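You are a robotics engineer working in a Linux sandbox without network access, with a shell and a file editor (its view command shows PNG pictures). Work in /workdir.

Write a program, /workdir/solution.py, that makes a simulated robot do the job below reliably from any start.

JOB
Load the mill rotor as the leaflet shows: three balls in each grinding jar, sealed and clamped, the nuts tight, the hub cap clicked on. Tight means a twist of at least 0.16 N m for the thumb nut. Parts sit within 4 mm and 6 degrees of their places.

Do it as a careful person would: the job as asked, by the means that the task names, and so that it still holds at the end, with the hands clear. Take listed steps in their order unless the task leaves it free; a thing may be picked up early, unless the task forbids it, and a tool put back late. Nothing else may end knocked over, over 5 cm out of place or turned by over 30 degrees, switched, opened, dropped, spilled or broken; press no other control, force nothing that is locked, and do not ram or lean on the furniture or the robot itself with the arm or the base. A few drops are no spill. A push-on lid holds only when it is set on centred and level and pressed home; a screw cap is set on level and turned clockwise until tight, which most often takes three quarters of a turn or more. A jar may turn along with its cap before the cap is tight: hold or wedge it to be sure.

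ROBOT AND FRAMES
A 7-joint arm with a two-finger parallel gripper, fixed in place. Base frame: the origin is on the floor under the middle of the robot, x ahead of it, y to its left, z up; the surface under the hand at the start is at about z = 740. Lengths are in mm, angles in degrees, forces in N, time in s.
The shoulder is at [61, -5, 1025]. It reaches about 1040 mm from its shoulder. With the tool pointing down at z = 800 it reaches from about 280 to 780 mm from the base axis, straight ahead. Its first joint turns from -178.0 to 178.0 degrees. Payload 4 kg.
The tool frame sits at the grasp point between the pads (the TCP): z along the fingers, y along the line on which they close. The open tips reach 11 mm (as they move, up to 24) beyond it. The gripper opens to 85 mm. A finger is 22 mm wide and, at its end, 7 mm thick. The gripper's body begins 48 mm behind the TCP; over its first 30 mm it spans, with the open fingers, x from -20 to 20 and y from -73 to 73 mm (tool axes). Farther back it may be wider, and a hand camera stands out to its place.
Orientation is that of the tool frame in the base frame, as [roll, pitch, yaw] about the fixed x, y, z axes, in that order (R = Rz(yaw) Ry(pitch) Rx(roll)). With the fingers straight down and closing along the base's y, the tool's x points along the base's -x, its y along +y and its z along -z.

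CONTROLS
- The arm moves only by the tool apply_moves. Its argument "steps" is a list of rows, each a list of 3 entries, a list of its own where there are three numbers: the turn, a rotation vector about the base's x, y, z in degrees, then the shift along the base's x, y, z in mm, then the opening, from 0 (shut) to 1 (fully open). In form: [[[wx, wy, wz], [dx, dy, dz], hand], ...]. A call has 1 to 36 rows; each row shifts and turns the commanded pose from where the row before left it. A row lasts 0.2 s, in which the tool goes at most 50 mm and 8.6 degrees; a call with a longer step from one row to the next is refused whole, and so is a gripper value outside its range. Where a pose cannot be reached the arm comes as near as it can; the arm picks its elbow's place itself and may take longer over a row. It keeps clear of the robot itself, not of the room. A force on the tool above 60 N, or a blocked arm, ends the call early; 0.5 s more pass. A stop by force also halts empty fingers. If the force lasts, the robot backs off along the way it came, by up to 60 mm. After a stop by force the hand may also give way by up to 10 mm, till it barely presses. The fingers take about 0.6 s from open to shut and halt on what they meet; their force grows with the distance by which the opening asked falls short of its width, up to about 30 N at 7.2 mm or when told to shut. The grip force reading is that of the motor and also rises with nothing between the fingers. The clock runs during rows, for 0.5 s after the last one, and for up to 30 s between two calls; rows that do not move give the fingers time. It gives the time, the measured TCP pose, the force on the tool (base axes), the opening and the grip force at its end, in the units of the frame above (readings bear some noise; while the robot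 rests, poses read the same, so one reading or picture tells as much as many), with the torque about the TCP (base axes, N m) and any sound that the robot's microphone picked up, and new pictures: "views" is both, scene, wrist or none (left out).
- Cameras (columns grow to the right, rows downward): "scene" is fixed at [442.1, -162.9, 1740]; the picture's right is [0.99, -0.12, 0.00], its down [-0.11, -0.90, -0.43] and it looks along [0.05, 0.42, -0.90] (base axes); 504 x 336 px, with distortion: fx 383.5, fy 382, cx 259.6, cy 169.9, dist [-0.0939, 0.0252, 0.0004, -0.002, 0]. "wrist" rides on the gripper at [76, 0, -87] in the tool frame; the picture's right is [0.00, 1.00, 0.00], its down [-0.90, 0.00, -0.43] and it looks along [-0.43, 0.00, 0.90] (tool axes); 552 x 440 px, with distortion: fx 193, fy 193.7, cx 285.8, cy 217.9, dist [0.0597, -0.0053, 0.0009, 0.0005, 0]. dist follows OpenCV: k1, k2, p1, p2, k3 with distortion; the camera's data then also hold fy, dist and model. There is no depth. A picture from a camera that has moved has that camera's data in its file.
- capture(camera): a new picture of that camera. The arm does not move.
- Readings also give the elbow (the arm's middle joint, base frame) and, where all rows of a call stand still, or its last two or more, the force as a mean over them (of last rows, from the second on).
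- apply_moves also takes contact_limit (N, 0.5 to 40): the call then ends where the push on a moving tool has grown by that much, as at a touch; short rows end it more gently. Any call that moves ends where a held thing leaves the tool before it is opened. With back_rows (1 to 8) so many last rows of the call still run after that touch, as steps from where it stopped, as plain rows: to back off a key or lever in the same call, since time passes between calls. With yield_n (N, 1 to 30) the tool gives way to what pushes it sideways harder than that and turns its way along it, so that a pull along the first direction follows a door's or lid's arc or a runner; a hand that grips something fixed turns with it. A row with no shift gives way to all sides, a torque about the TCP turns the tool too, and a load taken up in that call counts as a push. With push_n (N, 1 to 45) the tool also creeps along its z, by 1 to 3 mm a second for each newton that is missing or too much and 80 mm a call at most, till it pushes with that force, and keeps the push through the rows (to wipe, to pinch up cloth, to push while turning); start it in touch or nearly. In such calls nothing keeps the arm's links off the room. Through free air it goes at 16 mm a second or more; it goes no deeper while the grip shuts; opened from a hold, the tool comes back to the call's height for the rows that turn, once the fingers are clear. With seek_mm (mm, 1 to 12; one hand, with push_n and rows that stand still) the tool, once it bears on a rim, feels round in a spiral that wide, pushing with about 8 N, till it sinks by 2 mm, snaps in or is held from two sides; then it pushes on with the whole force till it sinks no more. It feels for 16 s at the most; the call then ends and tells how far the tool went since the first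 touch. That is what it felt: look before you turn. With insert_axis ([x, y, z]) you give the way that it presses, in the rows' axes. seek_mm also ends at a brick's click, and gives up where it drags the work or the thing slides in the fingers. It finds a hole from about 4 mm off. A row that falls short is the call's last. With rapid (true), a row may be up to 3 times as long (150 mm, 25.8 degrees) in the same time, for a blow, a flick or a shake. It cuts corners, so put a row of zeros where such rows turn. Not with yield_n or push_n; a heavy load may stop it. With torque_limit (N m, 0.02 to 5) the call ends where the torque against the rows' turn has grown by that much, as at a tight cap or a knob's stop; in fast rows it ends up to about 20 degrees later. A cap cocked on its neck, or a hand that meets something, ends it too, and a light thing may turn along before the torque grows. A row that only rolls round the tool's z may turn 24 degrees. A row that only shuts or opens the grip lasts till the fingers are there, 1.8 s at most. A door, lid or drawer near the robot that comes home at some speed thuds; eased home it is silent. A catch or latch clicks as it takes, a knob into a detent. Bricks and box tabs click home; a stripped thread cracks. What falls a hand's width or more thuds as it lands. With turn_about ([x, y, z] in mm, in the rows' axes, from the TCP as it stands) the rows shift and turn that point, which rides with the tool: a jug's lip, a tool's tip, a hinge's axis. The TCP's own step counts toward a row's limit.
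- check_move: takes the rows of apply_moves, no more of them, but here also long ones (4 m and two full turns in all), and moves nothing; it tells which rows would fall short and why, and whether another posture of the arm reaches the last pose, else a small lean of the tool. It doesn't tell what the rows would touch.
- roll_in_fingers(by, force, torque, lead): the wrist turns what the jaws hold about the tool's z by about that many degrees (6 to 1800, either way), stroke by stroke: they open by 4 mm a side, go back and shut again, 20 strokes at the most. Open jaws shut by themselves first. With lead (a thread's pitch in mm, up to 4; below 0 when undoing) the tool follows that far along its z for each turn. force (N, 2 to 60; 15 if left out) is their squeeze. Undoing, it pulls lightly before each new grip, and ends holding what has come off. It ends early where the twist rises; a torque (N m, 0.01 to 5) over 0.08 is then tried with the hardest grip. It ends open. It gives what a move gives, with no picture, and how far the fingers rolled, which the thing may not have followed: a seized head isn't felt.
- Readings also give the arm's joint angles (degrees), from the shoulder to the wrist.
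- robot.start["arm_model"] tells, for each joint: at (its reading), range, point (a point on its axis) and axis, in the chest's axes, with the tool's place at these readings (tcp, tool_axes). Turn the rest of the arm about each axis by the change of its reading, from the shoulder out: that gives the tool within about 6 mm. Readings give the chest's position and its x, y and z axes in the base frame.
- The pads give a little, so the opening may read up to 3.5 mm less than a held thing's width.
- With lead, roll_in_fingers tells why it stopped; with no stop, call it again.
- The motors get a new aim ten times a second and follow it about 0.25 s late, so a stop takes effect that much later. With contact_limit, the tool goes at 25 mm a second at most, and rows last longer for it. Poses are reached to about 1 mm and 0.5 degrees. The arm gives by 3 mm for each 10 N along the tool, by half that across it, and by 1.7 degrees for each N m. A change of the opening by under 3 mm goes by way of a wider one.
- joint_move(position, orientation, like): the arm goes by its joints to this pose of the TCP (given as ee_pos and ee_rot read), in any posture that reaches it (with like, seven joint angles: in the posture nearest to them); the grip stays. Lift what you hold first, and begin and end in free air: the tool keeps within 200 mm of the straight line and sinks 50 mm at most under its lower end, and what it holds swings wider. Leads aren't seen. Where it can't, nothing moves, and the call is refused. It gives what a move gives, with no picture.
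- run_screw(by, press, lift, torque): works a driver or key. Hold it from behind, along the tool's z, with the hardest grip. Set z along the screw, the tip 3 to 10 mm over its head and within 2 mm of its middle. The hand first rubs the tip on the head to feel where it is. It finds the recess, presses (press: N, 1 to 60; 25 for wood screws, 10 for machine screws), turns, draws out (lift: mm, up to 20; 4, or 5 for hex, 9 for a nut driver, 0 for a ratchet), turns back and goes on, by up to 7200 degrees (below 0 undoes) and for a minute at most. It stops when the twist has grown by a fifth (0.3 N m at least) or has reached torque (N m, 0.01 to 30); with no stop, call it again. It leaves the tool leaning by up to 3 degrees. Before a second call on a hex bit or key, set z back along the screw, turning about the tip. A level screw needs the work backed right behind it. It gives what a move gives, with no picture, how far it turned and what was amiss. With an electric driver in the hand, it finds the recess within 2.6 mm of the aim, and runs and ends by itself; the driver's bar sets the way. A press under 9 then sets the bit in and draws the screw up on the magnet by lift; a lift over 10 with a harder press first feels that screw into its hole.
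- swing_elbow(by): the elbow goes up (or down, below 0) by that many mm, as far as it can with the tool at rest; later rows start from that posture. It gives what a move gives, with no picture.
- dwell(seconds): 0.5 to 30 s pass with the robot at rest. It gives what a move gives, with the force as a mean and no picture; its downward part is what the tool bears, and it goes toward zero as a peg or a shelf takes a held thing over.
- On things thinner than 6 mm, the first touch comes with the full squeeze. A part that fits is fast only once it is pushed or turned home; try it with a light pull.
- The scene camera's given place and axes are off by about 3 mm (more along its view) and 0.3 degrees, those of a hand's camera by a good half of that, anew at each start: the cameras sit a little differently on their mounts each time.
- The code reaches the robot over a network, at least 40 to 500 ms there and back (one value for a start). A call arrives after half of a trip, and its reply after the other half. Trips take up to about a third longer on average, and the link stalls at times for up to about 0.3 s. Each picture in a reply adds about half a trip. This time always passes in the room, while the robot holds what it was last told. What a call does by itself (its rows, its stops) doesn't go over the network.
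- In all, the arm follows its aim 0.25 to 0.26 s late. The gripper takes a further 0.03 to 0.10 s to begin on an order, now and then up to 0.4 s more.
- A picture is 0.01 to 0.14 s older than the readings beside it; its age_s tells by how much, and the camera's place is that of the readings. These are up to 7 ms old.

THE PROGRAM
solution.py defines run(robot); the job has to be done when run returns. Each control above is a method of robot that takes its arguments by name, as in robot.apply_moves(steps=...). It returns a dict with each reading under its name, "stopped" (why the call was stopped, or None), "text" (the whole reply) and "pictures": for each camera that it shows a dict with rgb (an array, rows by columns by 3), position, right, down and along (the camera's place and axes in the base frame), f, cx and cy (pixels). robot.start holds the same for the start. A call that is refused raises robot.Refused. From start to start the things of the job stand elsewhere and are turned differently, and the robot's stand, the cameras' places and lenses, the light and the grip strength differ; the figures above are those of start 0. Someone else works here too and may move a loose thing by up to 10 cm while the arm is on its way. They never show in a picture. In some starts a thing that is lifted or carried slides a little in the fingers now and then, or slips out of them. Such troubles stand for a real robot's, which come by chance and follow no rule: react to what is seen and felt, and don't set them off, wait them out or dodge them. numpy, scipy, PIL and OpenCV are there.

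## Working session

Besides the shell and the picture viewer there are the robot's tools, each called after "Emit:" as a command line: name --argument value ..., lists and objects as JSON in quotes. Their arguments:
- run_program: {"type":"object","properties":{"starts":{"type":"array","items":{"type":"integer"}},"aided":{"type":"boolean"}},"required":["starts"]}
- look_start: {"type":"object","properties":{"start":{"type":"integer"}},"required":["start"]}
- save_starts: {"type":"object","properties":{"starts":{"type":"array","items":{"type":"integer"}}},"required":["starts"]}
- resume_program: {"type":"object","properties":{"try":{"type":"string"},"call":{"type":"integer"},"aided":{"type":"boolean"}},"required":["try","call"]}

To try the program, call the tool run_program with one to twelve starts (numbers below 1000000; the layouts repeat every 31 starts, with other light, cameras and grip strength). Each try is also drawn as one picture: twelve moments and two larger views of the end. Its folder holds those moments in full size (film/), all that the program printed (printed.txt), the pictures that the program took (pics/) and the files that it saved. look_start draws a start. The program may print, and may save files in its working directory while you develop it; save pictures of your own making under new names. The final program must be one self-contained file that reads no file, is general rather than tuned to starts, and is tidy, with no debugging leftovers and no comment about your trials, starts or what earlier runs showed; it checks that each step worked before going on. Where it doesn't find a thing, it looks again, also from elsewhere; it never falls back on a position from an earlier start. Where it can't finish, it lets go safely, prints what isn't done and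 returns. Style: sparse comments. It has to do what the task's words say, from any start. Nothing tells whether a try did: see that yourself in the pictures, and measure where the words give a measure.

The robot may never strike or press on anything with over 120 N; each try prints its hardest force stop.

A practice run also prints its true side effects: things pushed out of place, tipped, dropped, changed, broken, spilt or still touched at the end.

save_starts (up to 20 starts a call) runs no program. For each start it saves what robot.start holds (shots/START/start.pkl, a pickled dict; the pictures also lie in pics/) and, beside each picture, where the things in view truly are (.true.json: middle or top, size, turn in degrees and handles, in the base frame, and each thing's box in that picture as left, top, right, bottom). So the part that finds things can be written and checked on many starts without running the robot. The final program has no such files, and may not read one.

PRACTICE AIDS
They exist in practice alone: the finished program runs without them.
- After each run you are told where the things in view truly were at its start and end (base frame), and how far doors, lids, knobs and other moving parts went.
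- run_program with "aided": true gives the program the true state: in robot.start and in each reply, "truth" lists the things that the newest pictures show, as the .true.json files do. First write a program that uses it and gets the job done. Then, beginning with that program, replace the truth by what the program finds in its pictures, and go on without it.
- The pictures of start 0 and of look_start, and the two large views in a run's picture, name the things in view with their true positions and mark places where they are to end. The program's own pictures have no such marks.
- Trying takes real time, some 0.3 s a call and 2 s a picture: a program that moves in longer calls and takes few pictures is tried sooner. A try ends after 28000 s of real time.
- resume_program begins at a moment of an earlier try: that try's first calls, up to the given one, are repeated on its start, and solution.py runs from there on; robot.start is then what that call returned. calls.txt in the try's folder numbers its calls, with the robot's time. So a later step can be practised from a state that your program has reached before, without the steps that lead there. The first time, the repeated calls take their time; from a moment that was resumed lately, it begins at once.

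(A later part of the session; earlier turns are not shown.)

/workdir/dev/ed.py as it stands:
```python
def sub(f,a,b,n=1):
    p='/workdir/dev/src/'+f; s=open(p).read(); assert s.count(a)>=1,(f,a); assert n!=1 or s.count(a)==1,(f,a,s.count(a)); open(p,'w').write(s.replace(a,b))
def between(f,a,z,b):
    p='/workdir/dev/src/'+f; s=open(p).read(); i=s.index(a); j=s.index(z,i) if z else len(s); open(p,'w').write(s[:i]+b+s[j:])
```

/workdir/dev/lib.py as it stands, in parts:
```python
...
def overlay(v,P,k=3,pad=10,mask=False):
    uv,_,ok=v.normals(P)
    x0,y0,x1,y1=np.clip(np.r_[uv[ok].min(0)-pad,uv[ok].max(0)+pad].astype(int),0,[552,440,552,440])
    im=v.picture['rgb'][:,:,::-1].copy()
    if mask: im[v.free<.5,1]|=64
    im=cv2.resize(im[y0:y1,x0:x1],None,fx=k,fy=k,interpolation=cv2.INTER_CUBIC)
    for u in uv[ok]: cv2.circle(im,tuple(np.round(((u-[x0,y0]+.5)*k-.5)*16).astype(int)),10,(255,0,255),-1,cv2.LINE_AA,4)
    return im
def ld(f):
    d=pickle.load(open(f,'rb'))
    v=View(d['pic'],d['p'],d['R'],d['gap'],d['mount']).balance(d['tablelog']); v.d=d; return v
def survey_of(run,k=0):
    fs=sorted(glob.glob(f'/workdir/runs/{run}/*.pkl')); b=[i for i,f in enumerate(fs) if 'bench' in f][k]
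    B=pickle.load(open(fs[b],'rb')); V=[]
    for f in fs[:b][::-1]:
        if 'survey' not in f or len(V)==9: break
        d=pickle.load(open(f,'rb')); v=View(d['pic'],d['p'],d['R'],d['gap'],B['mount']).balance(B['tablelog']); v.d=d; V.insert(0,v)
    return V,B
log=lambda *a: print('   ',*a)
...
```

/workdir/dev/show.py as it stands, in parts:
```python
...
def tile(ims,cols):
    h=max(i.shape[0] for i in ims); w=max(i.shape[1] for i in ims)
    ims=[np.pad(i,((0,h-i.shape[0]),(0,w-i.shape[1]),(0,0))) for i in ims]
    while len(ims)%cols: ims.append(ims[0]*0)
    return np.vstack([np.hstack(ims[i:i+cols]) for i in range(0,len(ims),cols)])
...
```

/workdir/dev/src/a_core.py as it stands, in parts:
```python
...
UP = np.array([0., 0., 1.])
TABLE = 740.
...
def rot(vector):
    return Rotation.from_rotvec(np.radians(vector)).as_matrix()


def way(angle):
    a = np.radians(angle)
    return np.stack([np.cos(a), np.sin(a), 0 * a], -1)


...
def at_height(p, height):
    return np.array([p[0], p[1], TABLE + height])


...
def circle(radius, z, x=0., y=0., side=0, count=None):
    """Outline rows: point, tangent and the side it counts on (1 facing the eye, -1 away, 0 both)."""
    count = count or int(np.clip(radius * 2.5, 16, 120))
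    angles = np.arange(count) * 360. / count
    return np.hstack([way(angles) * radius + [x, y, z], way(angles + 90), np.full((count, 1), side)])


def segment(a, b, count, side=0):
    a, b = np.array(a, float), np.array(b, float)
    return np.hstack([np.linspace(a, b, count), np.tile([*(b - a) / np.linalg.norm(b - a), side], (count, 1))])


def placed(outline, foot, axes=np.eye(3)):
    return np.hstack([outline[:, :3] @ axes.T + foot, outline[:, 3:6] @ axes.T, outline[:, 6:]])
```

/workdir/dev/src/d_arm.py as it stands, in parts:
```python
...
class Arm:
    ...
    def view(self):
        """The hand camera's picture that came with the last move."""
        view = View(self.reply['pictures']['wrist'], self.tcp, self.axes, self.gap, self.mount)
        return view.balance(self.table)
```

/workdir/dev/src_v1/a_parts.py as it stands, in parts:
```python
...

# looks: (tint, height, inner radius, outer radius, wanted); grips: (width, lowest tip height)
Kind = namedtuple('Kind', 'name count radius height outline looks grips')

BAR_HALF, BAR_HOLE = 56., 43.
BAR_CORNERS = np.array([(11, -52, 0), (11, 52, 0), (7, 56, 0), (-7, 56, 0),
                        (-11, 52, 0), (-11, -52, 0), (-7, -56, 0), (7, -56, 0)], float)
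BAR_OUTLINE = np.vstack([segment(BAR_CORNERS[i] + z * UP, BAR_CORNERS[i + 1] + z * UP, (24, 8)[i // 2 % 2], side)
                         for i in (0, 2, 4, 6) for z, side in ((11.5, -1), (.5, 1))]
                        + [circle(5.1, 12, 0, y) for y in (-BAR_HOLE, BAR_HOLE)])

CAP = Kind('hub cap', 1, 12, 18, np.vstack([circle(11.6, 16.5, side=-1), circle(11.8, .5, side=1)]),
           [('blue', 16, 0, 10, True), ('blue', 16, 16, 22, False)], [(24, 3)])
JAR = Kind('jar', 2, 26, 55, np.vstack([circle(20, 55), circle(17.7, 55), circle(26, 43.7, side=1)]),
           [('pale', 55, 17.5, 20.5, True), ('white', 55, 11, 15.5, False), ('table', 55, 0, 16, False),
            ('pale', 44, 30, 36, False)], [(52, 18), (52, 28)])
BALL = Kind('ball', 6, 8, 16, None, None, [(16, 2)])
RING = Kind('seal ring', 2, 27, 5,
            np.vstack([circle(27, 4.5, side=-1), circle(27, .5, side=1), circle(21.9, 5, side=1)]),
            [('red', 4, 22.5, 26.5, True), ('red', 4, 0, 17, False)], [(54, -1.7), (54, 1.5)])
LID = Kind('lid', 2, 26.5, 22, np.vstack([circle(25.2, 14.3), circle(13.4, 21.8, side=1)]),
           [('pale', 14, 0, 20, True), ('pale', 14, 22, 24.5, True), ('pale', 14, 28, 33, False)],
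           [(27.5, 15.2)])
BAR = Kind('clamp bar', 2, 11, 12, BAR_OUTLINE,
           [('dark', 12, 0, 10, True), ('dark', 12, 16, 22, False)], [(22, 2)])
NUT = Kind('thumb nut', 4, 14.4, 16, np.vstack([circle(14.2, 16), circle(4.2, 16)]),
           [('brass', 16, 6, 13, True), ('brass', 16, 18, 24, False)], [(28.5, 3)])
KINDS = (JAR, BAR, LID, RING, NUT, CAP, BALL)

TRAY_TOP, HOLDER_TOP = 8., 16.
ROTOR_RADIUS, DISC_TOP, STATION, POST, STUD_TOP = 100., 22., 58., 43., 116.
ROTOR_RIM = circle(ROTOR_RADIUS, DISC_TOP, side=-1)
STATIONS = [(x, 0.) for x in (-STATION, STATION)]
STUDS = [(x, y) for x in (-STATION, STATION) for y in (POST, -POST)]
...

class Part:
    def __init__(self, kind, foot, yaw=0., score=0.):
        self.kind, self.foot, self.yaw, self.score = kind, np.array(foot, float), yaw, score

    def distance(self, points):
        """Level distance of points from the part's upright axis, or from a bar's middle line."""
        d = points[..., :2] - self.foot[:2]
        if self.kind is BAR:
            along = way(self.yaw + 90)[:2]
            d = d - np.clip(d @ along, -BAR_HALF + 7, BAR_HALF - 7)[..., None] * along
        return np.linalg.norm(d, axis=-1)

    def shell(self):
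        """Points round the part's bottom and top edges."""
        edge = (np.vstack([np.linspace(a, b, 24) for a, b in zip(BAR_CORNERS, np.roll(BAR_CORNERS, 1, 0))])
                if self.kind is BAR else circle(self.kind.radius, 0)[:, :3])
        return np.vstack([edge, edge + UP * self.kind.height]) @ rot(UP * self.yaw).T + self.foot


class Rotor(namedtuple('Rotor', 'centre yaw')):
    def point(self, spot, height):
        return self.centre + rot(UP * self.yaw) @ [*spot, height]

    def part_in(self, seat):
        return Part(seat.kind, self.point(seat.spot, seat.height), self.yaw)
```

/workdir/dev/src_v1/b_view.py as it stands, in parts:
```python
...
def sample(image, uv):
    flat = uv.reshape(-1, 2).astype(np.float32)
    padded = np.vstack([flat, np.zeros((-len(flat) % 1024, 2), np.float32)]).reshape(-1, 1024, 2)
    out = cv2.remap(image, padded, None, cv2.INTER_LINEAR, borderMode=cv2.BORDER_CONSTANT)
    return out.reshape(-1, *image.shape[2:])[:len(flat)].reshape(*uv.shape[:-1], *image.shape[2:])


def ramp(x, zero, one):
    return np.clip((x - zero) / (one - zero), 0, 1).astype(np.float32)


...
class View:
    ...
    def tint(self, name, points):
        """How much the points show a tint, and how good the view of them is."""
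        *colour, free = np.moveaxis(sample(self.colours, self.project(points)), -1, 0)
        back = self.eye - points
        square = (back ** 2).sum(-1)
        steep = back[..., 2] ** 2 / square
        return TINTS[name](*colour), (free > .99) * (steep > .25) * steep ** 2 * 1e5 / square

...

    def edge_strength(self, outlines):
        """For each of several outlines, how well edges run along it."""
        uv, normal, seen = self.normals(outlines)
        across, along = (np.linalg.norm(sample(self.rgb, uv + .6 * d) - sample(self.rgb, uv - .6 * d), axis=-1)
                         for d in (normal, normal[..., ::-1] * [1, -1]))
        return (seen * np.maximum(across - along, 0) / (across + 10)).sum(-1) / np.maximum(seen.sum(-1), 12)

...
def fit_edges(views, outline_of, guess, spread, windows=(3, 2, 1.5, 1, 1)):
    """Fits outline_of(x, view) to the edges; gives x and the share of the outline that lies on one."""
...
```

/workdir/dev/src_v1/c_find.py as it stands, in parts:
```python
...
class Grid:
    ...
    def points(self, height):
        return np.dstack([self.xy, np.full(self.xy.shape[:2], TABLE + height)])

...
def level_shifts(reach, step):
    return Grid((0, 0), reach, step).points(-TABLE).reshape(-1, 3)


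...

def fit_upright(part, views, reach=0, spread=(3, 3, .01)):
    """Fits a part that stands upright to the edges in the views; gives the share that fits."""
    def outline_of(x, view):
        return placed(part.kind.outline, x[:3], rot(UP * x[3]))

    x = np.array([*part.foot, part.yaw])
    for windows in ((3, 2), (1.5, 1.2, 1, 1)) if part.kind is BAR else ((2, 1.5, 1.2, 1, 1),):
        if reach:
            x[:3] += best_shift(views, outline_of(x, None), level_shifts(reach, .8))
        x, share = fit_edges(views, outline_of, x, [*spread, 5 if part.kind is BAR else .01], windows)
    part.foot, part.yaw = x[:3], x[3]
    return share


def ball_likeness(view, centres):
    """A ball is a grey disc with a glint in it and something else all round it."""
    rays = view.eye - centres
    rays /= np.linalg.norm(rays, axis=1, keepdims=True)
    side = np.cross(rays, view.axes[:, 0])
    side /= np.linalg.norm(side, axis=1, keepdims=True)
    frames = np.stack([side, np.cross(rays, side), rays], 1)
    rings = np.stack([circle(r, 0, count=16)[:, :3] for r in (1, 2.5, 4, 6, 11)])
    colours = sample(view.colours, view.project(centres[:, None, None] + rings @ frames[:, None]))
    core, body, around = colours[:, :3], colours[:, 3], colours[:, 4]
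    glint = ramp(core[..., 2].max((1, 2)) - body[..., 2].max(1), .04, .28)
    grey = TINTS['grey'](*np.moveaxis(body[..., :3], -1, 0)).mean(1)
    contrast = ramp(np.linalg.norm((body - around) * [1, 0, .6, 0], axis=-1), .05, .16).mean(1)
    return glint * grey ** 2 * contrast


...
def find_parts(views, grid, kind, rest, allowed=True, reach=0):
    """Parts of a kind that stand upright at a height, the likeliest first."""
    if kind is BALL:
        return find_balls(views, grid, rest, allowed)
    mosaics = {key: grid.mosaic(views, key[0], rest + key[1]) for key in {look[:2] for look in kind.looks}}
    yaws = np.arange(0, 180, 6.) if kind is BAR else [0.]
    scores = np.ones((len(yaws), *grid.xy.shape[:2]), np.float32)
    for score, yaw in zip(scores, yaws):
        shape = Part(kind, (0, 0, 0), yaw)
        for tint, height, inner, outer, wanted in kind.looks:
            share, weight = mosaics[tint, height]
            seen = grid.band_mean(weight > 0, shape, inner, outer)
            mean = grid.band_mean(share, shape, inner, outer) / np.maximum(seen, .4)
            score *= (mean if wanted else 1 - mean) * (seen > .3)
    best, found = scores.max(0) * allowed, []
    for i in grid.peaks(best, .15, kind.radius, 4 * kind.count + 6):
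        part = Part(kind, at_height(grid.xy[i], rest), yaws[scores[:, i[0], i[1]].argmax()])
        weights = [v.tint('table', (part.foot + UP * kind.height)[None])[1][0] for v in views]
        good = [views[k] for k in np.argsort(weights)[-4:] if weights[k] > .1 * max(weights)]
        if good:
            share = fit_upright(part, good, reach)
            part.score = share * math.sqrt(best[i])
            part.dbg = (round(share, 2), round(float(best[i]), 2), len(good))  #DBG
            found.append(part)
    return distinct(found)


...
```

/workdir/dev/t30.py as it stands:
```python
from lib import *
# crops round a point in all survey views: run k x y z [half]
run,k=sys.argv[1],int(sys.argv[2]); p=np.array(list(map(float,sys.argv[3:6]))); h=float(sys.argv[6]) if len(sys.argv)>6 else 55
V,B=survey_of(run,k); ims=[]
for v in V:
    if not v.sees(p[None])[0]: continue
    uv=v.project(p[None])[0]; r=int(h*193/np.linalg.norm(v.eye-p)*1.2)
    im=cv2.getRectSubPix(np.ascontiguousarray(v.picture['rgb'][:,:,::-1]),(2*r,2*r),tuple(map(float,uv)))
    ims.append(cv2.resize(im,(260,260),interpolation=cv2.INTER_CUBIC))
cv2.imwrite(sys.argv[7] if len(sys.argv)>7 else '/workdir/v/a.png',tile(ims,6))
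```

View /workdir/v/a.png

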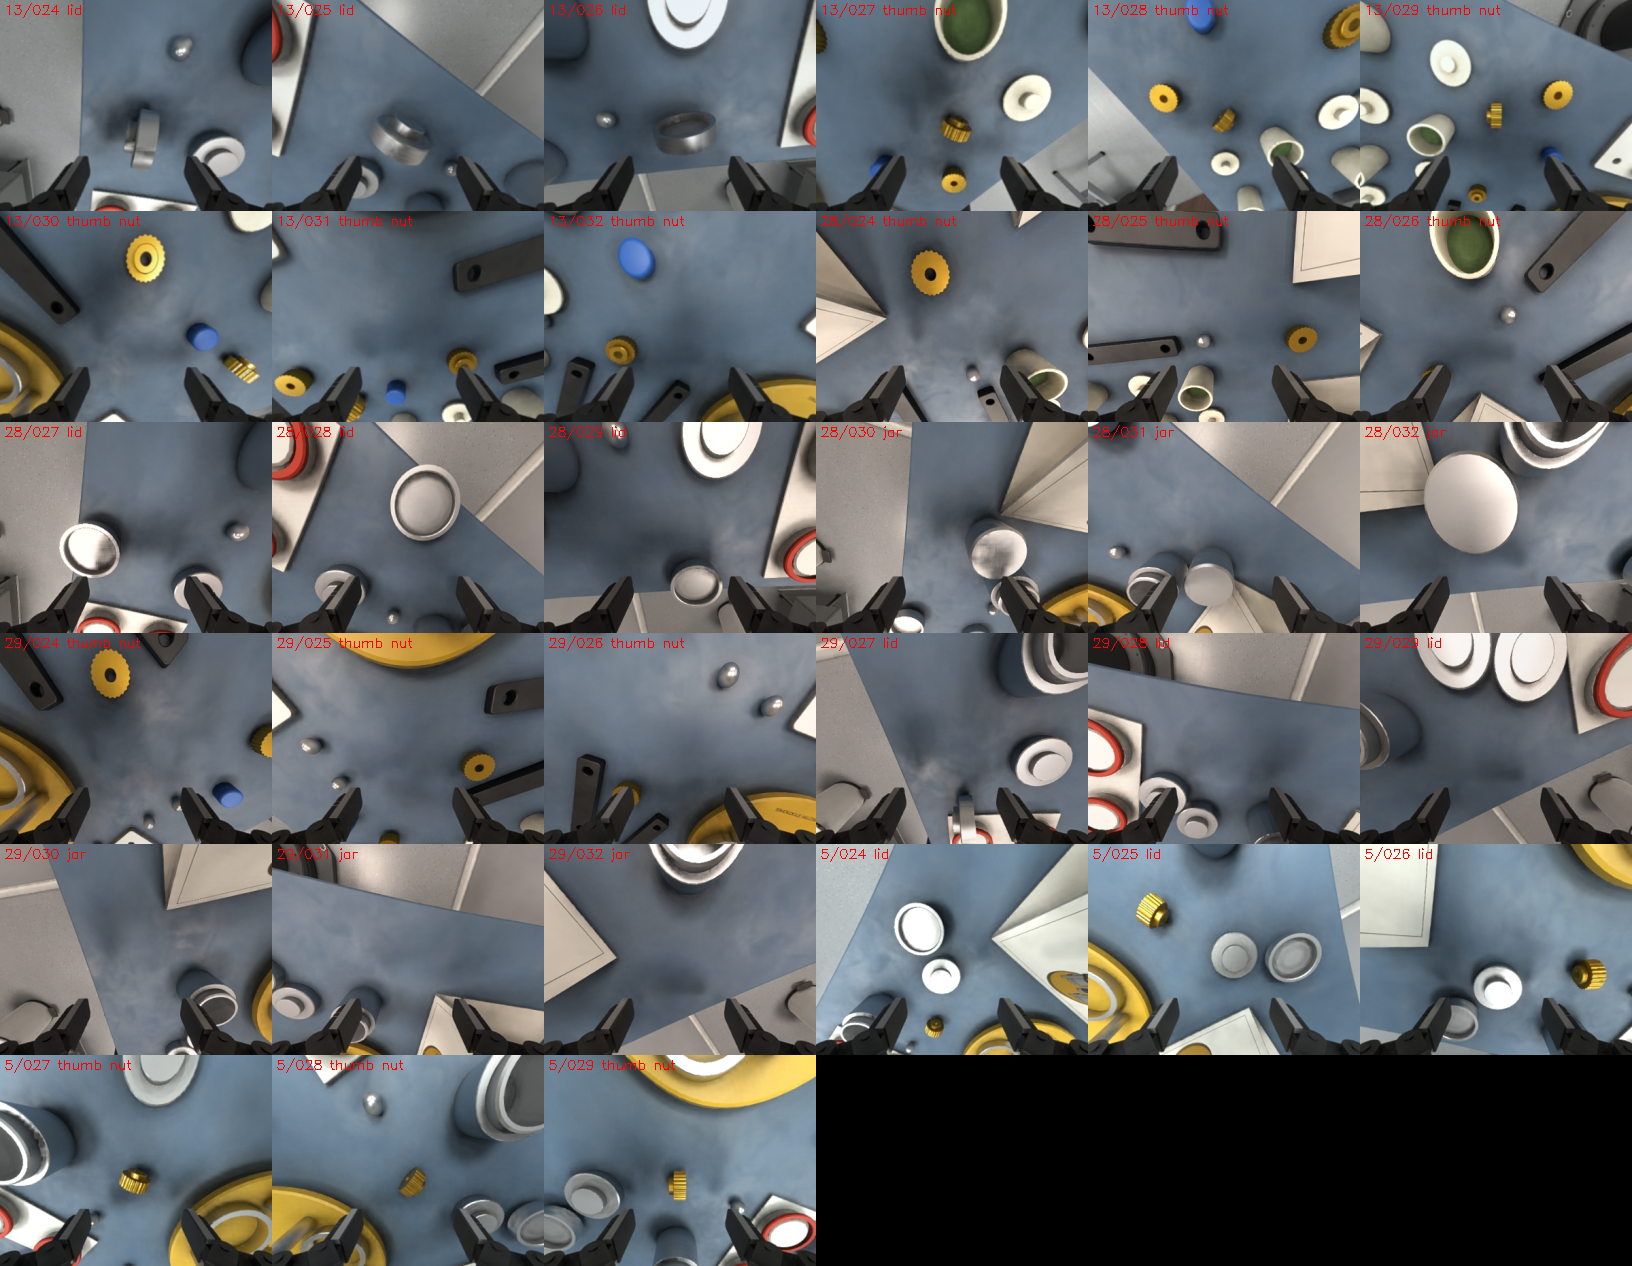

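```bash
cd /workdir/dev; python3 - <<'E'
from ed import *
between('a_parts.py','class Part:','class Rotor','''class Part:
    """The foot is the middle of a part's underside. A part that has tumbled leans towards its yaw."""

    def __init__(self, kind, foot, yaw=0., score=0., lean=0.):
        self.kind, self.foot, self.yaw, self.score, self.lean = kind, np.array(foot, float), yaw, score, lean

    @classmethod
    def resting(cls, kind, spot, yaw, lean):
        """A part with its middle over a spot, and its lowest point on the spot's level."""
        part = cls(kind, 0 * UP, yaw, 0., lean)
        part.foot = spot - [*part.middle[:2], part.shell()[:, 2].min()]
        return part

    @property
    def axes(self):
        return rot(UP * self.yaw) @ rot([0, self.lean, 0])

    @property
    def middle(self):
        return self.foot + self.axes[:, 2] * self.kind.height / 2

    def distance(self, points):
        """Level distance of points from the part's axis, or from a bar's middle line."""
        d = points[..., :2] - self.middle[:2]
        along, half = way(self.yaw)[:2], abs(self.axes[:2, 2] @ way(self.yaw)[:2]) * self.kind.height / 2
        if self.kind is BAR:
            along, half = way(self.yaw + 90)[:2], BAR_HALF - 7
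        return np.linalg.norm(d - np.clip(d @ along, -half, half)[..., None] * along, axis=-1)

    def shell(self):
        """Points along the part's edges."""
        if self.kind is BAR:
            edge = np.vstack([np.linspace(a, b, 24) for a, b in zip(BAR_CORNERS, np.roll(BAR_CORNERS, 1, 0))])
            edges = [edge, edge + UP * BAR.height]
        else:
            edges = [circle(radius, z)[:, :3] for radius, *ends in self.kind.sections for z in ends]
        return np.vstack(edges) @ self.axes.T + self.foot


''')
between('a_parts.py','# looks:','BAR_HALF,','''# outline: the edges that show while it is upright; grips: (width, lowest tip height);
# looks: (tint, height, inner radius, outer radius, wanted);
# sections: (radius, bottom, top), the widest first; bores: (radius, height)
Kind = namedtuple('Kind', 'name count radius height outline looks grips sections bores')

''')
between('a_parts.py',"CAP = Kind(",'KINDS =','''CAP = Kind('hub cap', 1, 12, 18, np.vstack([circle(11.6, 16.5, side=-1), circle(11.8, .5, side=1)]),
           [('blue', 16, 0, 10, True), ('blue', 16, 16, 22, False)],
           [(24, 3)], [(12, 0, 18)], [(4, 0)])
JAR = Kind('jar', 2, 26, 55, np.vstack([circle(20, 55), circle(17.7, 55), circle(26, 43.7, side=1)]),
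           [('pale', 55, 17.5, 20.5, True), ('white', 55, 11, 15.5, False), ('table', 55, 0, 16, False),
            ('pale', 44, 30, 36, False)],
           [(52, 18), (52, 28)], [(26, 0, 44), (20, 44, 55)], [(17.7, 55)])
BALL = Kind('ball', 6, 8, 16, None, None, [(16, 2)], [(8, 0, 16)], None)
RING = Kind('seal ring', 2, 27, 5,
            np.vstack([circle(27, 4.5, side=-1), circle(27, .5, side=1), circle(21.9, 5, side=1)]),
            [('red', 4, 22.5, 26.5, True), ('red', 4, 0, 17, False)],
            [(54, -1.7), (54, 1.5)], [(27, 0, 5)], None)
LID = Kind('lid', 2, 26.5, 22, np.vstack([circle(25.2, 14.3), circle(13.4, 21.8, side=1)]),
           [('pale', 14, 0, 20, True), ('pale', 14, 22, 24.5, True), ('pale', 14, 28, 33, False)],
           [(27.5, 15.2)], [(26, 0, 14), (13.7, 14, 22)], [(21, 0)])
BAR = Kind('clamp bar', 2, 11, 12, BAR_OUTLINE,
           [('dark', 12, 0, 10, True), ('dark', 12, 16, 22, False)],
           [(22, 2)], None, None)
NUT = Kind('thumb nut', 4, 14.4, 16, np.vstack([circle(14.2, 16), circle(4.2, 16)]),
           [('brass', 16, 6, 13, True), ('brass', 16, 18, 24, False)],
           [(28.5, 3)], [(14.3, 6, 16), (8, 0, 6)], [(4.2, 0), (4.2, 16)])
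''')
sub('b_view.py','''    def edge_strength(self, outlines):
        """For each of several outlines, how well edges run along it."""''','''    def edge_strength(self, outlines, blur=.6):
        """For each of several outlines, how well edges run along it, give or take so many pixels."""''')
sub('b_view.py','sample(self.rgb, uv + .6 * d) - sample(self.rgb, uv - .6 * d)','sample(self.rgb, uv + blur * d) - sample(self.rgb, uv - blur * d)')
sub('c_find.py','''def ball_likeness(''','''def outline_from(part, eye):
    """The edges and flanks of a round part that show from an eye, in the part's own frame."""
    kind, eye = part.kind, (eye - part.foot) @ part.axes
    rows = [circle(radius, z, count=40) for radius, *ends in kind.sections for z in ends]
    rows += [circle(radius, z, count=20) for radius, z in kind.bores]
    for (radius, bottom, top), side in product(kind.sections, (-1, 1)):
        angle = math.atan2(eye[1], eye[0]) + side * math.acos(radius / max(math.hypot(*eye[:2]), radius))
        flank = radius * way(math.degrees(angle))
        rows.append(segment(flank + (bottom + 1) * UP, flank + (top - 1) * UP, round(8 * (top - bottom) / kind.radius)))
    rows = np.vstack(rows)
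    rays = eye - rows[:, :3]
    probes = rows[:, :3] + np.geomspace(1, 40, 8)[:, None, None] * rays / np.linalg.norm(rays, axis=1, keepdims=True)
    off_axis, along = np.linalg.norm(probes[..., :2], axis=-1), probes[..., 2]
    return rows[~np.any([(off_axis < radius - .1) & (bottom < along) & (along < top)
                         for radius, bottom, top in kind.sections], (0, 1))]


def fit_attitude(part, views, windows):
    """Fits a round part's place and axis to the edges in the views, and scores it."""
    outlines = {view: outline_from(part, view.eye) - np.r_[UP * part.kind.height / 2, np.zeros(4)] for view in views}
    axes = part.axes
    x, share = fit_edges(views, lambda x, view: placed(outlines[view], x[:3], axes @ rot([*x[3:], 0])),
                         [*part.middle, 0, 0], [4, 4, 1, 10, 10], windows)
    axis = axes @ rot([*x[3:], 0]) @ UP
    return Part(part.kind, x[:3] - axis * part.kind.height / 2, math.degrees(math.atan2(axis[1], axis[0])), share,
                math.degrees(math.acos(axis[2])))


def find_anyhow(views, kind, spot, reach):
    """The round part, in whatever attitude, that best explains the edges near a spot on its rest."""
    views, step, guesses = best_views(views, spot + UP * kind.radius), 1 + kind.radius / 10, []
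    shifts = np.pad(level_shifts(reach, step), ((0, 0), (0, 4)))[:, None]
    for lean, yaw in [(0, 0), (180, 0), *product((90,), range(0, 360, 12)), *product((25, 50, 130, 155), range(0, 360, 30))]:
        part = Part.resting(kind, spot, yaw, lean)
        strength = sum(v.edge_strength(placed(outline_from(part, v.eye), part.foot, part.axes)[::2] + shifts,
                                       .8 * step * v.picture['f'] / np.linalg.norm(v.eye - spot)) for v in views)
        part.foot, part.score = part.foot + shifts[np.argmax(strength), 0, :3], np.max(strength)
        guesses.append(part)
    guesses = guesses[:2] + sorted(guesses[2:], key=lambda p: -p.score)[:10]
    fits = [fit_attitude(fit_attitude(part, views, (5, 4, 3, 2)), views, (2, 1.5, 1.2, 1)) for part in guesses]
    log('anyhow', kind.name, *[f'{p.score:.2f}/{p.lean:.0f}/{p.yaw:.0f}' for p in sorted(fits, key=lambda p: -p.score)])  #DBG
    return max(fits, key=lambda p: p.score)


def ball_likeness(''')
sub('c_find.py','''def fit_upright(''','''def best_views(views, point):
    weights = [v.tint('table', point[None])[1][0] for v in views]
    return [views[k] for k in np.argsort(weights)[-4:] if weights[k] > .1 * max(weights)]


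def fit_upright(''')
sub('c_find.py','''        weights = [v.tint('table', (part.foot + UP * kind.height)[None])[1][0] for v in views]
        good = [views[k] for k in np.argsort(weights)[-4:] if weights[k] > .1 * max(weights)]
''','''        good = best_views(views, part.foot + UP * kind.height)
''')
E
cat > t31.py <<'E'
from lib import *
import time
C=[('020_start10',1,JAR,442,498,None),('020_start25',2,NUT,736,48,None),('022_start13',1,LID,310,392,24),('022_start13',1,NUT,581,-42,27),('022_start13',1,NUT,664,63,30),
('022_start28',1,NUT,819,234,24),('022_start28',1,LID,276,484,27),('022_start28',1,JAR,444,542,30),('022_start28',1,JAR,440,481,None),('022_start29',1,LID,462,185,None),('022_start29',1,NUT,785,-36,None),('022_start5',1,LID,835,-49,24),('022_start5',1,LID,775,-63,24),('022_start5',1,NUT,691,-42,27)]
def close(run,n): return [ld(glob.glob(f'/workdir/runs/{run}/{n+i:03d}_close.pkl')[0]) for i in range(3)]
if __name__=='__main__':
  ims=[]
  for run,k,kind,x,y,n in C:
    print(run,kind.name,x,y)
    for V in [survey_of(run,k)[0]]+([close(run,n)] if n else []):
        t=time.time(); p=find_anyhow(V,kind,at_height((x+3,y-3),0),10); print('      ->',p.middle,round(time.time()-t,1))
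        for v in best_views(V,p.middle)[-2:]:
            ims.append(cv2.resize(overlay(v,placed(outline_from(p,v.eye),p.foot,p.axes),5,6),(170,170),interpolation=cv2.INTER_AREA))
  cv2.imwrite('/workdir/v/a.png',tile(ims,10))
E
python3 t31.py
```

```text
020_start10 jar 442 498
    anyhow jar 0.41/130/141 0.36/100/32 0.34/93/-157 0.31/160/146 0.30/161/154 0.28/178/145 0.26/164/166 0.26/4/-4 0.23/20/11 0.22/97/31 0.22/87/-158 0.21/22/-2
      -> [439.45 490.17 772.84] 0.6
020_start25 thumb nut 736 48
    anyhow thumb nut 0.57/90/60 0.50/85/64 0.38/42/81 0.35/44/76 0.35/52/103 0.34/35/70 0.34/43/99 0.33/164/12 0.33/7/-179 0.31/38/149 0.31/29/-149 0.31/38/41
      -> [735.9   48.15 752.71] 0.9
022_start13 lid 310 392
    anyhow lid 0.57/91/137 0.56/91/137 0.38/134/137 0.34/158/-55 0.33/175/-77 0.33/175/-49 0.31/158/-112 0.31/4/81 0.30/158/-111 0.29/160/-107 0.27/155/102 0.24/143/118
      -> [310.11 392.48 766.09] 0.5
    anyhow lid 0.40/93/137 0.38/93/137 0.26/86/-42 0.19/121/145 0.16/133/-39 0.13/154/0 0.12/144/174 0.11/156/-152 0.11/156/-3 0.10/12/-171 0.10/168/49 0.07/157/-120
      -> [310.86 392.3  766.61] 0.5
022_start13 thumb nut 581 -42
    anyhow thumb nut 0.65/92/155 0.65/92/155 0.39/81/-25 0.37/40/112 0.36/148/-84 0.36/149/-146 0.34/13/-177 0.33/64/21 0.33/32/-8 0.32/53/116 0.32/42/113 0.28/21/42
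      -> [582.29 -47.55 752.99] 0.9
    anyhow thumb nut 0.52/91/154 0.37/22/13 0.37/75/-30 0.29/28/-152 0.27/43/-28 0.27/26/127 0.27/39/88 0.27/29/-151 0.26/29/68 0.25/41/-34 0.25/33/109 0.23/161/-24
      -> [581.82 -47.06 753.87] 0.7
022_start13 thumb nut 664 63
    anyhow thumb nut 0.75/2/76 0.67/178/-51 0.65/178/-48 0.57/34/129 0.55/33/127 0.55/35/131 0.52/32/124 0.47/27/19 0.47/28/-122 0.45/27/6 0.44/24/-18 0.43/23/-63
      -> [663.82  63.32 742.61] 0.9
    anyhow thumb nut 0.69/2/68 0.65/179/19 0.43/12/-63 0.41/27/-141 0.41/2/122 0.40/16/-151 0.40/24/-154 0.38/11/-34 0.37/18/-110 0.36/18/63 0.36/24/-151 0.30/21/10
      -> [663.43  63.2  742.87] 0.5
022_start28 thumb nut 819 234
    anyhow thumb nut 0.82/1/-59 0.82/1/-53 0.82/1/-62 0.81/1/-45 0.81/1/-43 0.81/1/-51 0.80/1/-43 0.80/1/-24 0.80/1/-53 0.79/1/-50 0.34/140/27 0.29/174/-146
      -> [818.86 233.88 747.46] 0.4
    anyhow thumb nut 0.82/1/-27 0.81/1/-53 0.80/1/-38 0.79/1/-37 0.78/2/-42 0.77/2/-33 0.75/2/-50 0.75/2/-8 0.75/2/-42 0.74/2/-42 0.73/2/-16 0.27/178/-21
      -> [818.27 233.59 748.59] 0.4
022_start28 lid 276 484
    anyhow lid 0.66/179/-113 0.66/179/-115 0.64/179/-113 0.63/179/-115 0.49/174/-81 0.48/173/-75 0.45/129/174 0.45/173/-76 0.39/154/-45 0.37/154/-48 0.36/157/-40 0.30/11/11
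      -> [276.68 484.17 752.14] 0.5
    anyhow lid 0.60/180/-6 0.38/158/163 0.38/170/-117 0.37/153/120 0.37/158/57 0.34/154/88 0.34/157/-55 0.33/155/-21 0.33/163/171 0.32/156/-102 0.32/156/-126 0.21/14/-101
      -> [276.56 484.54 752.15] 0.5
022_start28 jar 444 542
    anyhow jar 0.47/180/148 0.34/165/106 0.32/148/78 0.31/150/105 0.29/160/-4 0.28/22/-70 0.28/21/-75 0.27/160/39 0.27/25/-129 0.26/28/-147 0.25/27/-131 0.25/3/-65
      -> [443.62 541.77 765.21] 0.7
    anyhow jar 0.55/180/-12 0.26/159/144 0.25/22/-38 0.25/22/128 0.25/158/-106 0.24/22/-55 0.24/15/69 0.22/24/-179 0.21/9/91 0.21/149/-66 0.20/15/109 0.20/23/156
      -> [443.68 541.21 764.76] 0.6
022_start28 jar 440 481
    anyhow jar 0.53/2/-61 0.51/2/-63 0.46/9/-175 0.45/8/-144 0.40/12/-156 0.36/151/113 0.35/162/-38 0.34/175/3 0.33/26/124 0.30/24/132 0.30/135/119 0.30/17/-72
      -> [439.65 481.34 766.98] 0.7
022_start29 lid 462 185
    anyhow lid 0.25/123/36 0.25/123/36 0.17/124/34 0.16/57/-144 0.15/154/-151 0.14/165/28 0.14/128/-24 0.13/164/56 0.12/53/143 0.12/142/109 0.10/151/-23 0.09/25/-118
      -> [455.46 184.06 759.69] 0.7
022_start29 thumb nut 785 -36
    anyhow thumb nut 0.84/2/33 0.84/2/15 0.83/2/33 0.83/2/20 0.83/2/28 0.83/2/19 0.83/2/12 0.83/2/13 0.83/2/24 0.82/2/31 0.39/26/-51 0.28/147/-158
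      -> [784.48 -36.26 748.05] 0.9
022_start5 lid 835 -49
    anyhow lid 0.67/180/37 0.67/180/35 0.67/180/14 0.47/129/-5 0.46/142/10 0.44/155/105 0.43/143/5 0.43/145/25 0.42/165/87 0.40/174/-159 0.40/132/8 0.31/21/-177
      -> [835.58 -48.37 751.75] 0.7
    anyhow lid 0.70/179/90 0.68/179/87 0.52/177/43 0.47/157/122 0.45/158/109 0.43/161/139 0.42/160/152 0.39/161/77 0.39/153/35 0.38/170/-57 0.33/160/-142 0.29/12/104
      -> [835.35 -48.56 751.97] 0.4
022_start5 lid 775 -63
    anyhow lid 0.76/1/99 0.63/179/-82 0.36/18/-150 0.35/149/-56 0.35/148/-53 0.34/156/173 0.31/158/-153 0.30/142/23 0.29/156/-127 0.28/144/-6 0.28/156/82 0.28/144/40
      -> [775.85 -63.25 750.34] 0.7
    anyhow lid 0.50/1/163 0.30/175/-80 0.28/152/108 0.28/153/7 0.27/152/90 0.26/153/13 0.25/152/-38 0.24/151/173 0.24/149/168 0.23/150/-73 0.23/153/-28 0.21/152/-117
      -> [775.55 -62.69 751.06] 0.5
022_start5 thumb nut 691 -42
    anyhow thumb nut 0.59/89/158 0.56/89/157 0.54/89/157 0.41/77/-28 0.41/77/-28 0.37/10/129 0.35/162/2 0.34/120/38 0.32/38/46 0.30/40/146 0.27/51/-136 0.25/45/65
      -> [691.34 -41.47 753.93] 0.9
    anyhow thumb nut 0.56/90/157 0.56/90/157 0.37/25/165 0.32/81/-22 0.31/79/-21 0.31/26/-27 0.31/28/18 0.30/28/164 0.29/7/-86 0.26/174/-62 0.26/25/-28 0.25/50/11
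      -> [691.5  -41.6  754.44] 0.7
```

View /workdir/v/a.png

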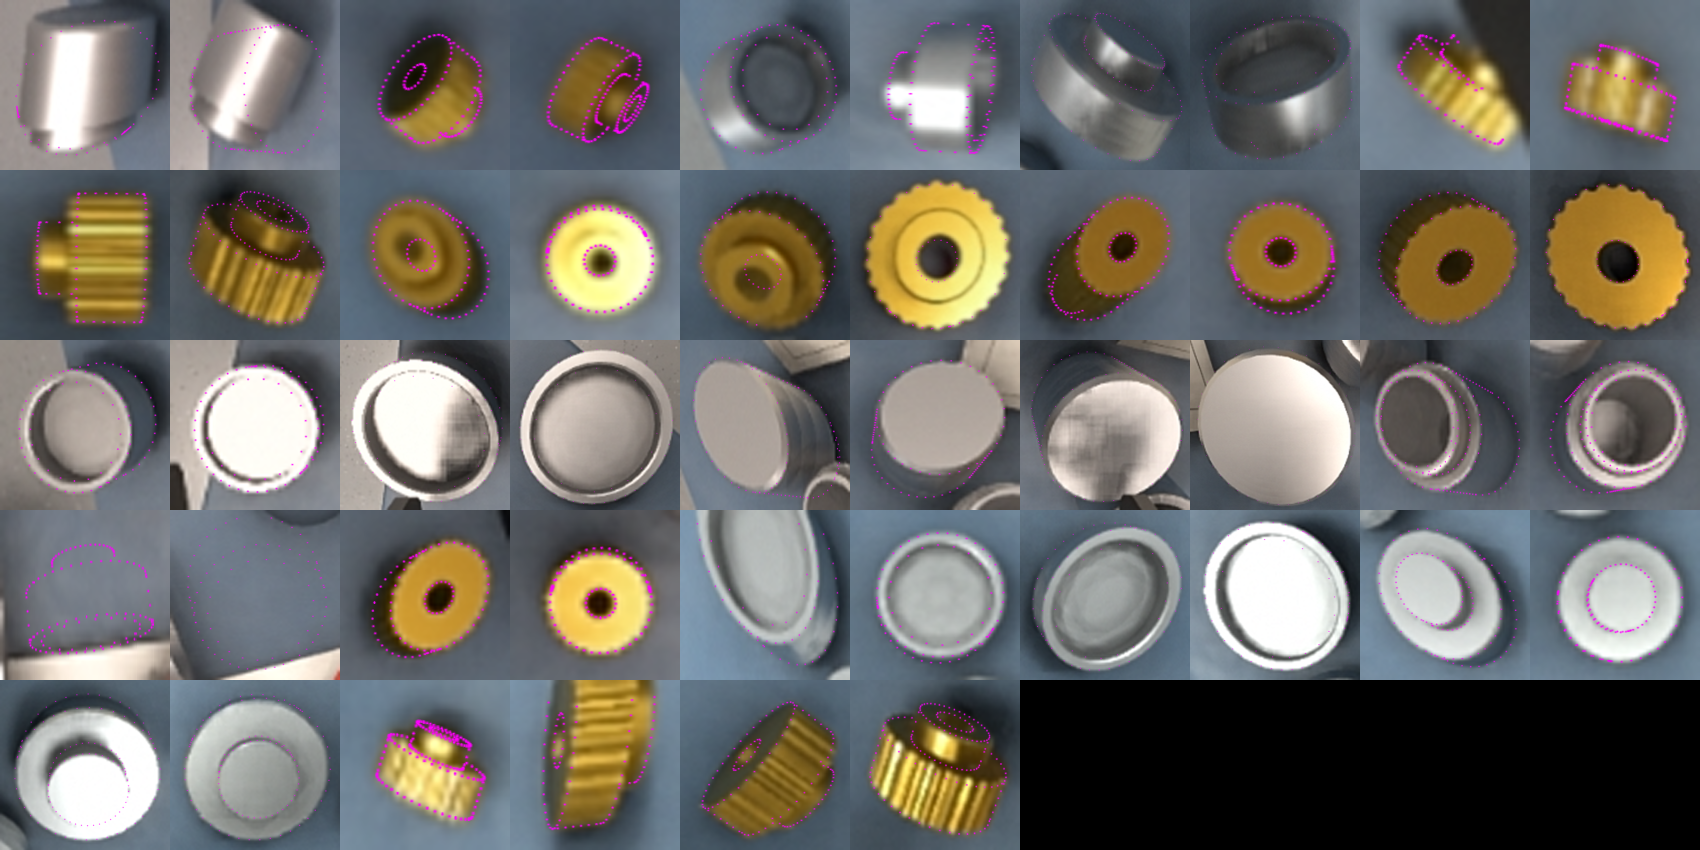

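```bash
cd /workdir/dev; cat > t32.py <<'E'
from t31 import *
def measure(kind,cases,p0,make):
    for run,k,n,x,y,yaw,lean in cases:
        V=close(run,n) if n else survey_of(run,k)[0]
        p=Part.resting(kind,at_height((x,y),0),yaw,lean); V=best_views(V,p.middle)
        p=fit_attitude(p,V,(3,2,1.5,1)); ax=p.axes
        O={v:outline_from(p,v.eye) for v in V}
        R0=sorted({s[0] for s in kind.sections}|{b[0] for b in kind.bores}); Z0=sorted({z for s in kind.sections for z in s[1:]})
        def f(x,v):
            o=O[v].copy(); r=np.hypot(o[:,0],o[:,1]); o[:,:2]*=(np.interp(r,R0,x[5:5+len(R0)])/r)[:,None]; o[:,2]=np.interp(o[:,2],Z0,np.r_[0,x[5+len(R0):]])
            return placed(o,x[:3],ax@rot([*x[3:5],0]))
        x,s=fit_edges(V,f,[*p.foot,0,0,*R0,*Z0[1:]],[2,2,2,3,3]+[1]*(len(R0)+len(Z0)-1),(3,2,2,1.5,1,1))
        print(kind.name,run,n,lean,round(p.score,2),'->',round(s,2),x[:3],x[5:5+len(R0)],x[5+len(R0):])
measure(NUT,[('022_start13',1,27,581.8,-47,154,90),('022_start5',1,27,691.5,-41.6,157,90),('022_start13',1,30,663.5,63.2,0,180),('020_start25',2,0,736,48,60,90)],0,0)
measure(LID,[('022_start13',1,24,310.8,392.3,137,90),('022_start13',1,0,310.8,392.3,137,90),('022_start28',1,27,276.5,484.5,0,180),('022_start5',1,24,835.4,-48.5,0,180),('022_start5',1,24,775.5,-62.7,0,0)],0,0)
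measure(JAR,[('022_start28',1,30,443.7,541.2,0,180),('022_start28',1,0,443.7,541.2,0,180),('022_start28',1,0,440,481,0,0),('020_start10',1,0,442,498,-157,90),('020_start10',1,0,442,498,-165,90),('020_start10',1,0,442,498,-150,90)],0,0)
E
python3 t32.py
```

```text
thumb nut 022_start13 27 90 0.53 -> 0.66 [588.98 -50.35 753.84] [ 5.54  8.72 14.21] [ 4.77 15.97]
thumb nut 022_start5 27 90 0.57 -> 0.71 [698.55 -44.9  754.18] [ 4.54  8.58 14.12] [ 4.81 15.76]
thumb nut 022_start13 30 180 0.63 -> 0.76 [663.6   63.32 756.11] [ 4.18  8.29 14.28] [ 5.61 15.76]
thumb nut 020_start25 0 90 0.57 -> 0.68 [732.43  41.18 753.33] [ 4.15  8.47 13.52] [ 4.9  16.19]
lid 022_start13 24 90 0.34 -> 0.44 [318.73 384.86 767.39] [13.9  22.48 25.82] [13.65 22.12]
lid 022_start13 0 90 0.57 -> 0.6 [318.37 385.08 766.57] [13.64 22.74 25.68] [13.83 21.82]
lid 022_start28 27 180 0.57 -> 0.73 [276.63 484.57 763.41] [13.7  22.63 25.79] [13.35 22.  ]
lid 022_start5 24 180 0.62 -> 0.73 [835.29 -48.71 762.97] [13.7  22.26 25.98] [12.84 22.  ]
lid 022_start5 24 0 0.5 -> 0.6 [775.51 -63.62 740.27] [13.33 21.   25.17] [14.04 22.25]
jar 022_start28 30 180 0.53 -> 0.59 [443.48 541.38 792.23] [17.7  20.   25.81] [43.44 55.  ]
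jar 022_start28 0 180 0.45 -> 0.56 [444.14 540.78 793.7 ] [17.7  18.96 25.09] [43.81 54.37]
jar 022_start28 0 0 0.49 -> 0.72 [439.64 481.51 739.93] [17.77 17.75 25.88] [43.43 54.91]
jar 020_start10 0 90 0.64 -> 0.68 [466.86 507.71 765.08] [17.7  20.47 25.83] [43.71 54.42]
jar 020_start10 0 90 0.65 -> 0.67 [466.86 507.73 765.05] [17.7  20.56 25.83] [43.75 54.4 ]
jar 020_start10 0 90 0.63 -> 0.67 [466.78 507.67 765.03] [17.7  20.39 25.81] [43.66 54.4 ]
```

```bash
cd /workdir/dev; python3 - <<'E'
from ed import *
sub('a_parts.py','[(26, 0, 44), (20, 44, 55)], [(17.7, 55)]','[(25.9, 0, 43.7), (20.2, 43.7, 54.8)], [(17.7, 54.8)]')
sub('a_parts.py','[(26, 0, 14), (13.7, 14, 22)], [(21, 0)]','[(25.8, 0, 13.7), (13.7, 13.7, 22)], [(22.5, 0)]')
sub('a_parts.py','[(14.3, 6, 16), (8, 0, 6)]','[(14.2, 5, 16), (8.5, 0, 5)]')
between('c_find.py','def find_anyhow(','def ball_likeness(','''def find_anyhow(views, kind, spot, reach):
    """The round part, in whatever attitude, that best explains the edges near a spot on its rest."""
    def slid(spot, yaw, lean, reach, step):
        part, shifts = Part.resting(kind, spot, yaw, lean), np.pad(level_shifts(reach, step), ((0, 0), (0, 4)))
        strength = sum(v.edge_strength(placed(outline_from(part, v.eye), part.foot, part.axes)[::2] + shifts[:, None],
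                                       .8 * step * v.picture['f'] / np.linalg.norm(v.eye - spot)) for v in views)
        return Part(kind, part.foot + shifts[strength.argmax(), :3], yaw, strength.max(), lean)

    views, step = best_views(views, spot + UP * kind.radius), 1 + kind.radius / 12
    guesses, fits = [], []
    for lean, count in ((0, 1), (25, 12), (50, 18), (90, 30), (130, 18), (155, 12), (180, 1)):
        turned = [slid(spot, yaw, lean, reach, step) for yaw in np.arange(0, 360, 360 / count)]
        guesses += sorted(turned, key=lambda p: -p.score)[:1 + count // 6]
    for guess in guesses if views else ():
        under = at_height(guess.middle, spot[2] - TABLE)
        part = max((slid(under, guess.yaw + turn, guess.lean, 2 * step, step / 3) for turn in (0, -4, 4)),
                   key=lambda p: p.score)
        part = fit_attitude(fit_attitude(part, views, (3, 2.5, 2)), views, (2, 1.5, 1.2, 1))
        part.score *= float(ramp(abs(part.shell()[:, 2].min() - spot[2]), 6, 2))
        fits.append(part)
    log('anyhow', kind.name, *[f'{p.score:.2f}/{p.lean:.0f}/{p.yaw:.0f}' for p in sorted(fits, key=lambda p: -p.score)[:8]])  #DBG
    return max(fits, key=lambda p: p.score)


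''')
E
sed -i "s/('022_start29',1,LID,462,185,None),/('022_start29',1,LID,412,210,None),/" t31.py; python3 t31.py | grep -v '^ *->' ; python3 t30.py 022_start29 1 420 200 760 90
```

```text
020_start10 jar 442 498
    anyhow jar 0.66/89/-159 0.66/89/-159 0.38/130/158 0.38/132/138 0.34/94/-157 0.30/91/20 0.29/133/131 0.28/159/166
020_start25 thumb nut 736 48
    anyhow thumb nut 0.65/90/61 0.63/90/61 0.61/91/60 0.46/89/-120 0.45/89/-120 0.45/89/-120 0.36/13/-140 0.33/44/96
022_start13 lid 310 392
    anyhow lid 0.60/91/138 0.60/91/138 0.59/91/138 0.59/92/138 0.38/131/147 0.38/134/139 0.37/89/-42 0.36/134/137
    anyhow lid 0.44/92/137 0.43/92/137 0.34/87/-43 0.33/87/-43 0.15/49/-17 0.14/89/125 0.14/87/-52 0.13/153/-59
022_start13 thumb nut 581 -42
    anyhow thumb nut 0.70/92/155 0.69/92/155 0.69/92/155 0.45/88/-25 0.44/88/-25 0.41/86/-25 0.39/47/101 0.39/47/104
    anyhow thumb nut 0.69/90/154 0.68/90/154 0.67/90/154 0.39/82/-24 0.38/78/-26 0.38/79/-27 0.34/42/139 0.30/149/-7
022_start13 thumb nut 664 63
    anyhow thumb nut 0.67/178/-20 0.60/175/-54 0.54/33/127 0.53/33/130 0.45/35/127 0.44/37/134 0.43/39/133 0.43/45/142
    anyhow thumb nut 0.69/180/136 0.65/178/96 0.64/178/77 0.64/179/93 0.50/1/-63 0.47/3/-47 0.35/29/-156 0.35/26/-142
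022_start28 thumb nut 819 234
    anyhow thumb nut 0.88/1/-73 0.88/1/-76 0.88/1/-73 0.87/1/-66 0.45/51/-155 0.44/52/-148 0.42/49/-163 0.39/42/-168
    anyhow thumb nut 0.79/1/-45 0.79/1/-57 0.78/1/-49 0.77/1/-29 0.45/41/176 0.44/42/-169 0.32/41/-174 0.28/44/-165
022_start28 lid 276 484
    anyhow lid 0.71/178/-122 0.68/178/-119 0.67/178/-117 0.64/178/-109 0.38/84/143 0.38/84/142 0.36/84/142 0.32/83/149
    anyhow lid 0.73/179/-136 0.37/150/-130 0.30/157/-167 0.27/89/-55 0.26/89/123 0.26/135/-143 0.26/154/-148 0.25/135/158
022_start28 jar 444 542
    anyhow jar 0.47/180/102 0.42/133/111 0.36/162/108 0.31/21/-70 0.30/157/23 0.30/21/-80 0.28/5/128 0.26/152/56
    anyhow jar 0.45/180/11 0.27/151/-31 0.24/157/-109 0.24/25/180 0.23/132/-13 0.22/24/127 0.22/7/-55 0.21/46/159
022_start28 jar 440 481
    anyhow jar 0.58/2/-63 0.38/31/-81 0.35/16/-73 0.31/151/113 0.30/89/112 0.30/89/112 0.29/54/-89 0.28/89/118
022_start29 lid 412 210
    anyhow lid 0.62/92/128 0.62/92/128 0.43/88/-51 0.43/88/-51 0.30/92/-50 0.29/89/154 0.28/52/163 0.27/53/-142
022_start29 thumb nut 785 -36
    anyhow thumb nut 0.85/1/55 0.84/1/53 0.84/1/30 0.84/1/31 0.47/36/122 0.44/35/119 0.38/137/-34 0.38/81/91
022_start5 lid 835 -49
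    anyhow lid 0.79/178/144 0.78/179/113 0.51/167/3 0.49/168/-7 0.34/136/30 0.31/134/-7 0.31/46/158 0.28/136/-4
    anyhow lid 0.69/179/52 0.56/157/116 0.51/155/107 0.42/156/23 0.30/133/-14 0.30/25/-153 0.30/133/92 0.27/132/81
022_start5 lid 775 -63
    anyhow lid 0.79/1/120 0.41/15/-149 0.38/17/129 0.35/21/-151 0.33/142/28 0.33/148/-50 0.31/133/-15 0.31/42/157
    anyhow lid 0.52/1/-157 0.31/154/6 0.29/179/131 0.27/26/-176 0.25/24/134 0.21/149/159 0.21/86/128 0.20/22/138
022_start5 thumb nut 691 -42
    anyhow thumb nut 0.65/90/157 0.64/90/157 0.64/90/157 0.47/83/-26 0.46/83/-26 0.45/83/-26 0.43/66/-25 0.39/61/172
    anyhow thumb nut 0.73/90/157 0.72/90/157 0.72/90/157 0.46/90/-23 0.46/90/-23 0.41/79/-21 0.34/129/167 0.31/27/153
```

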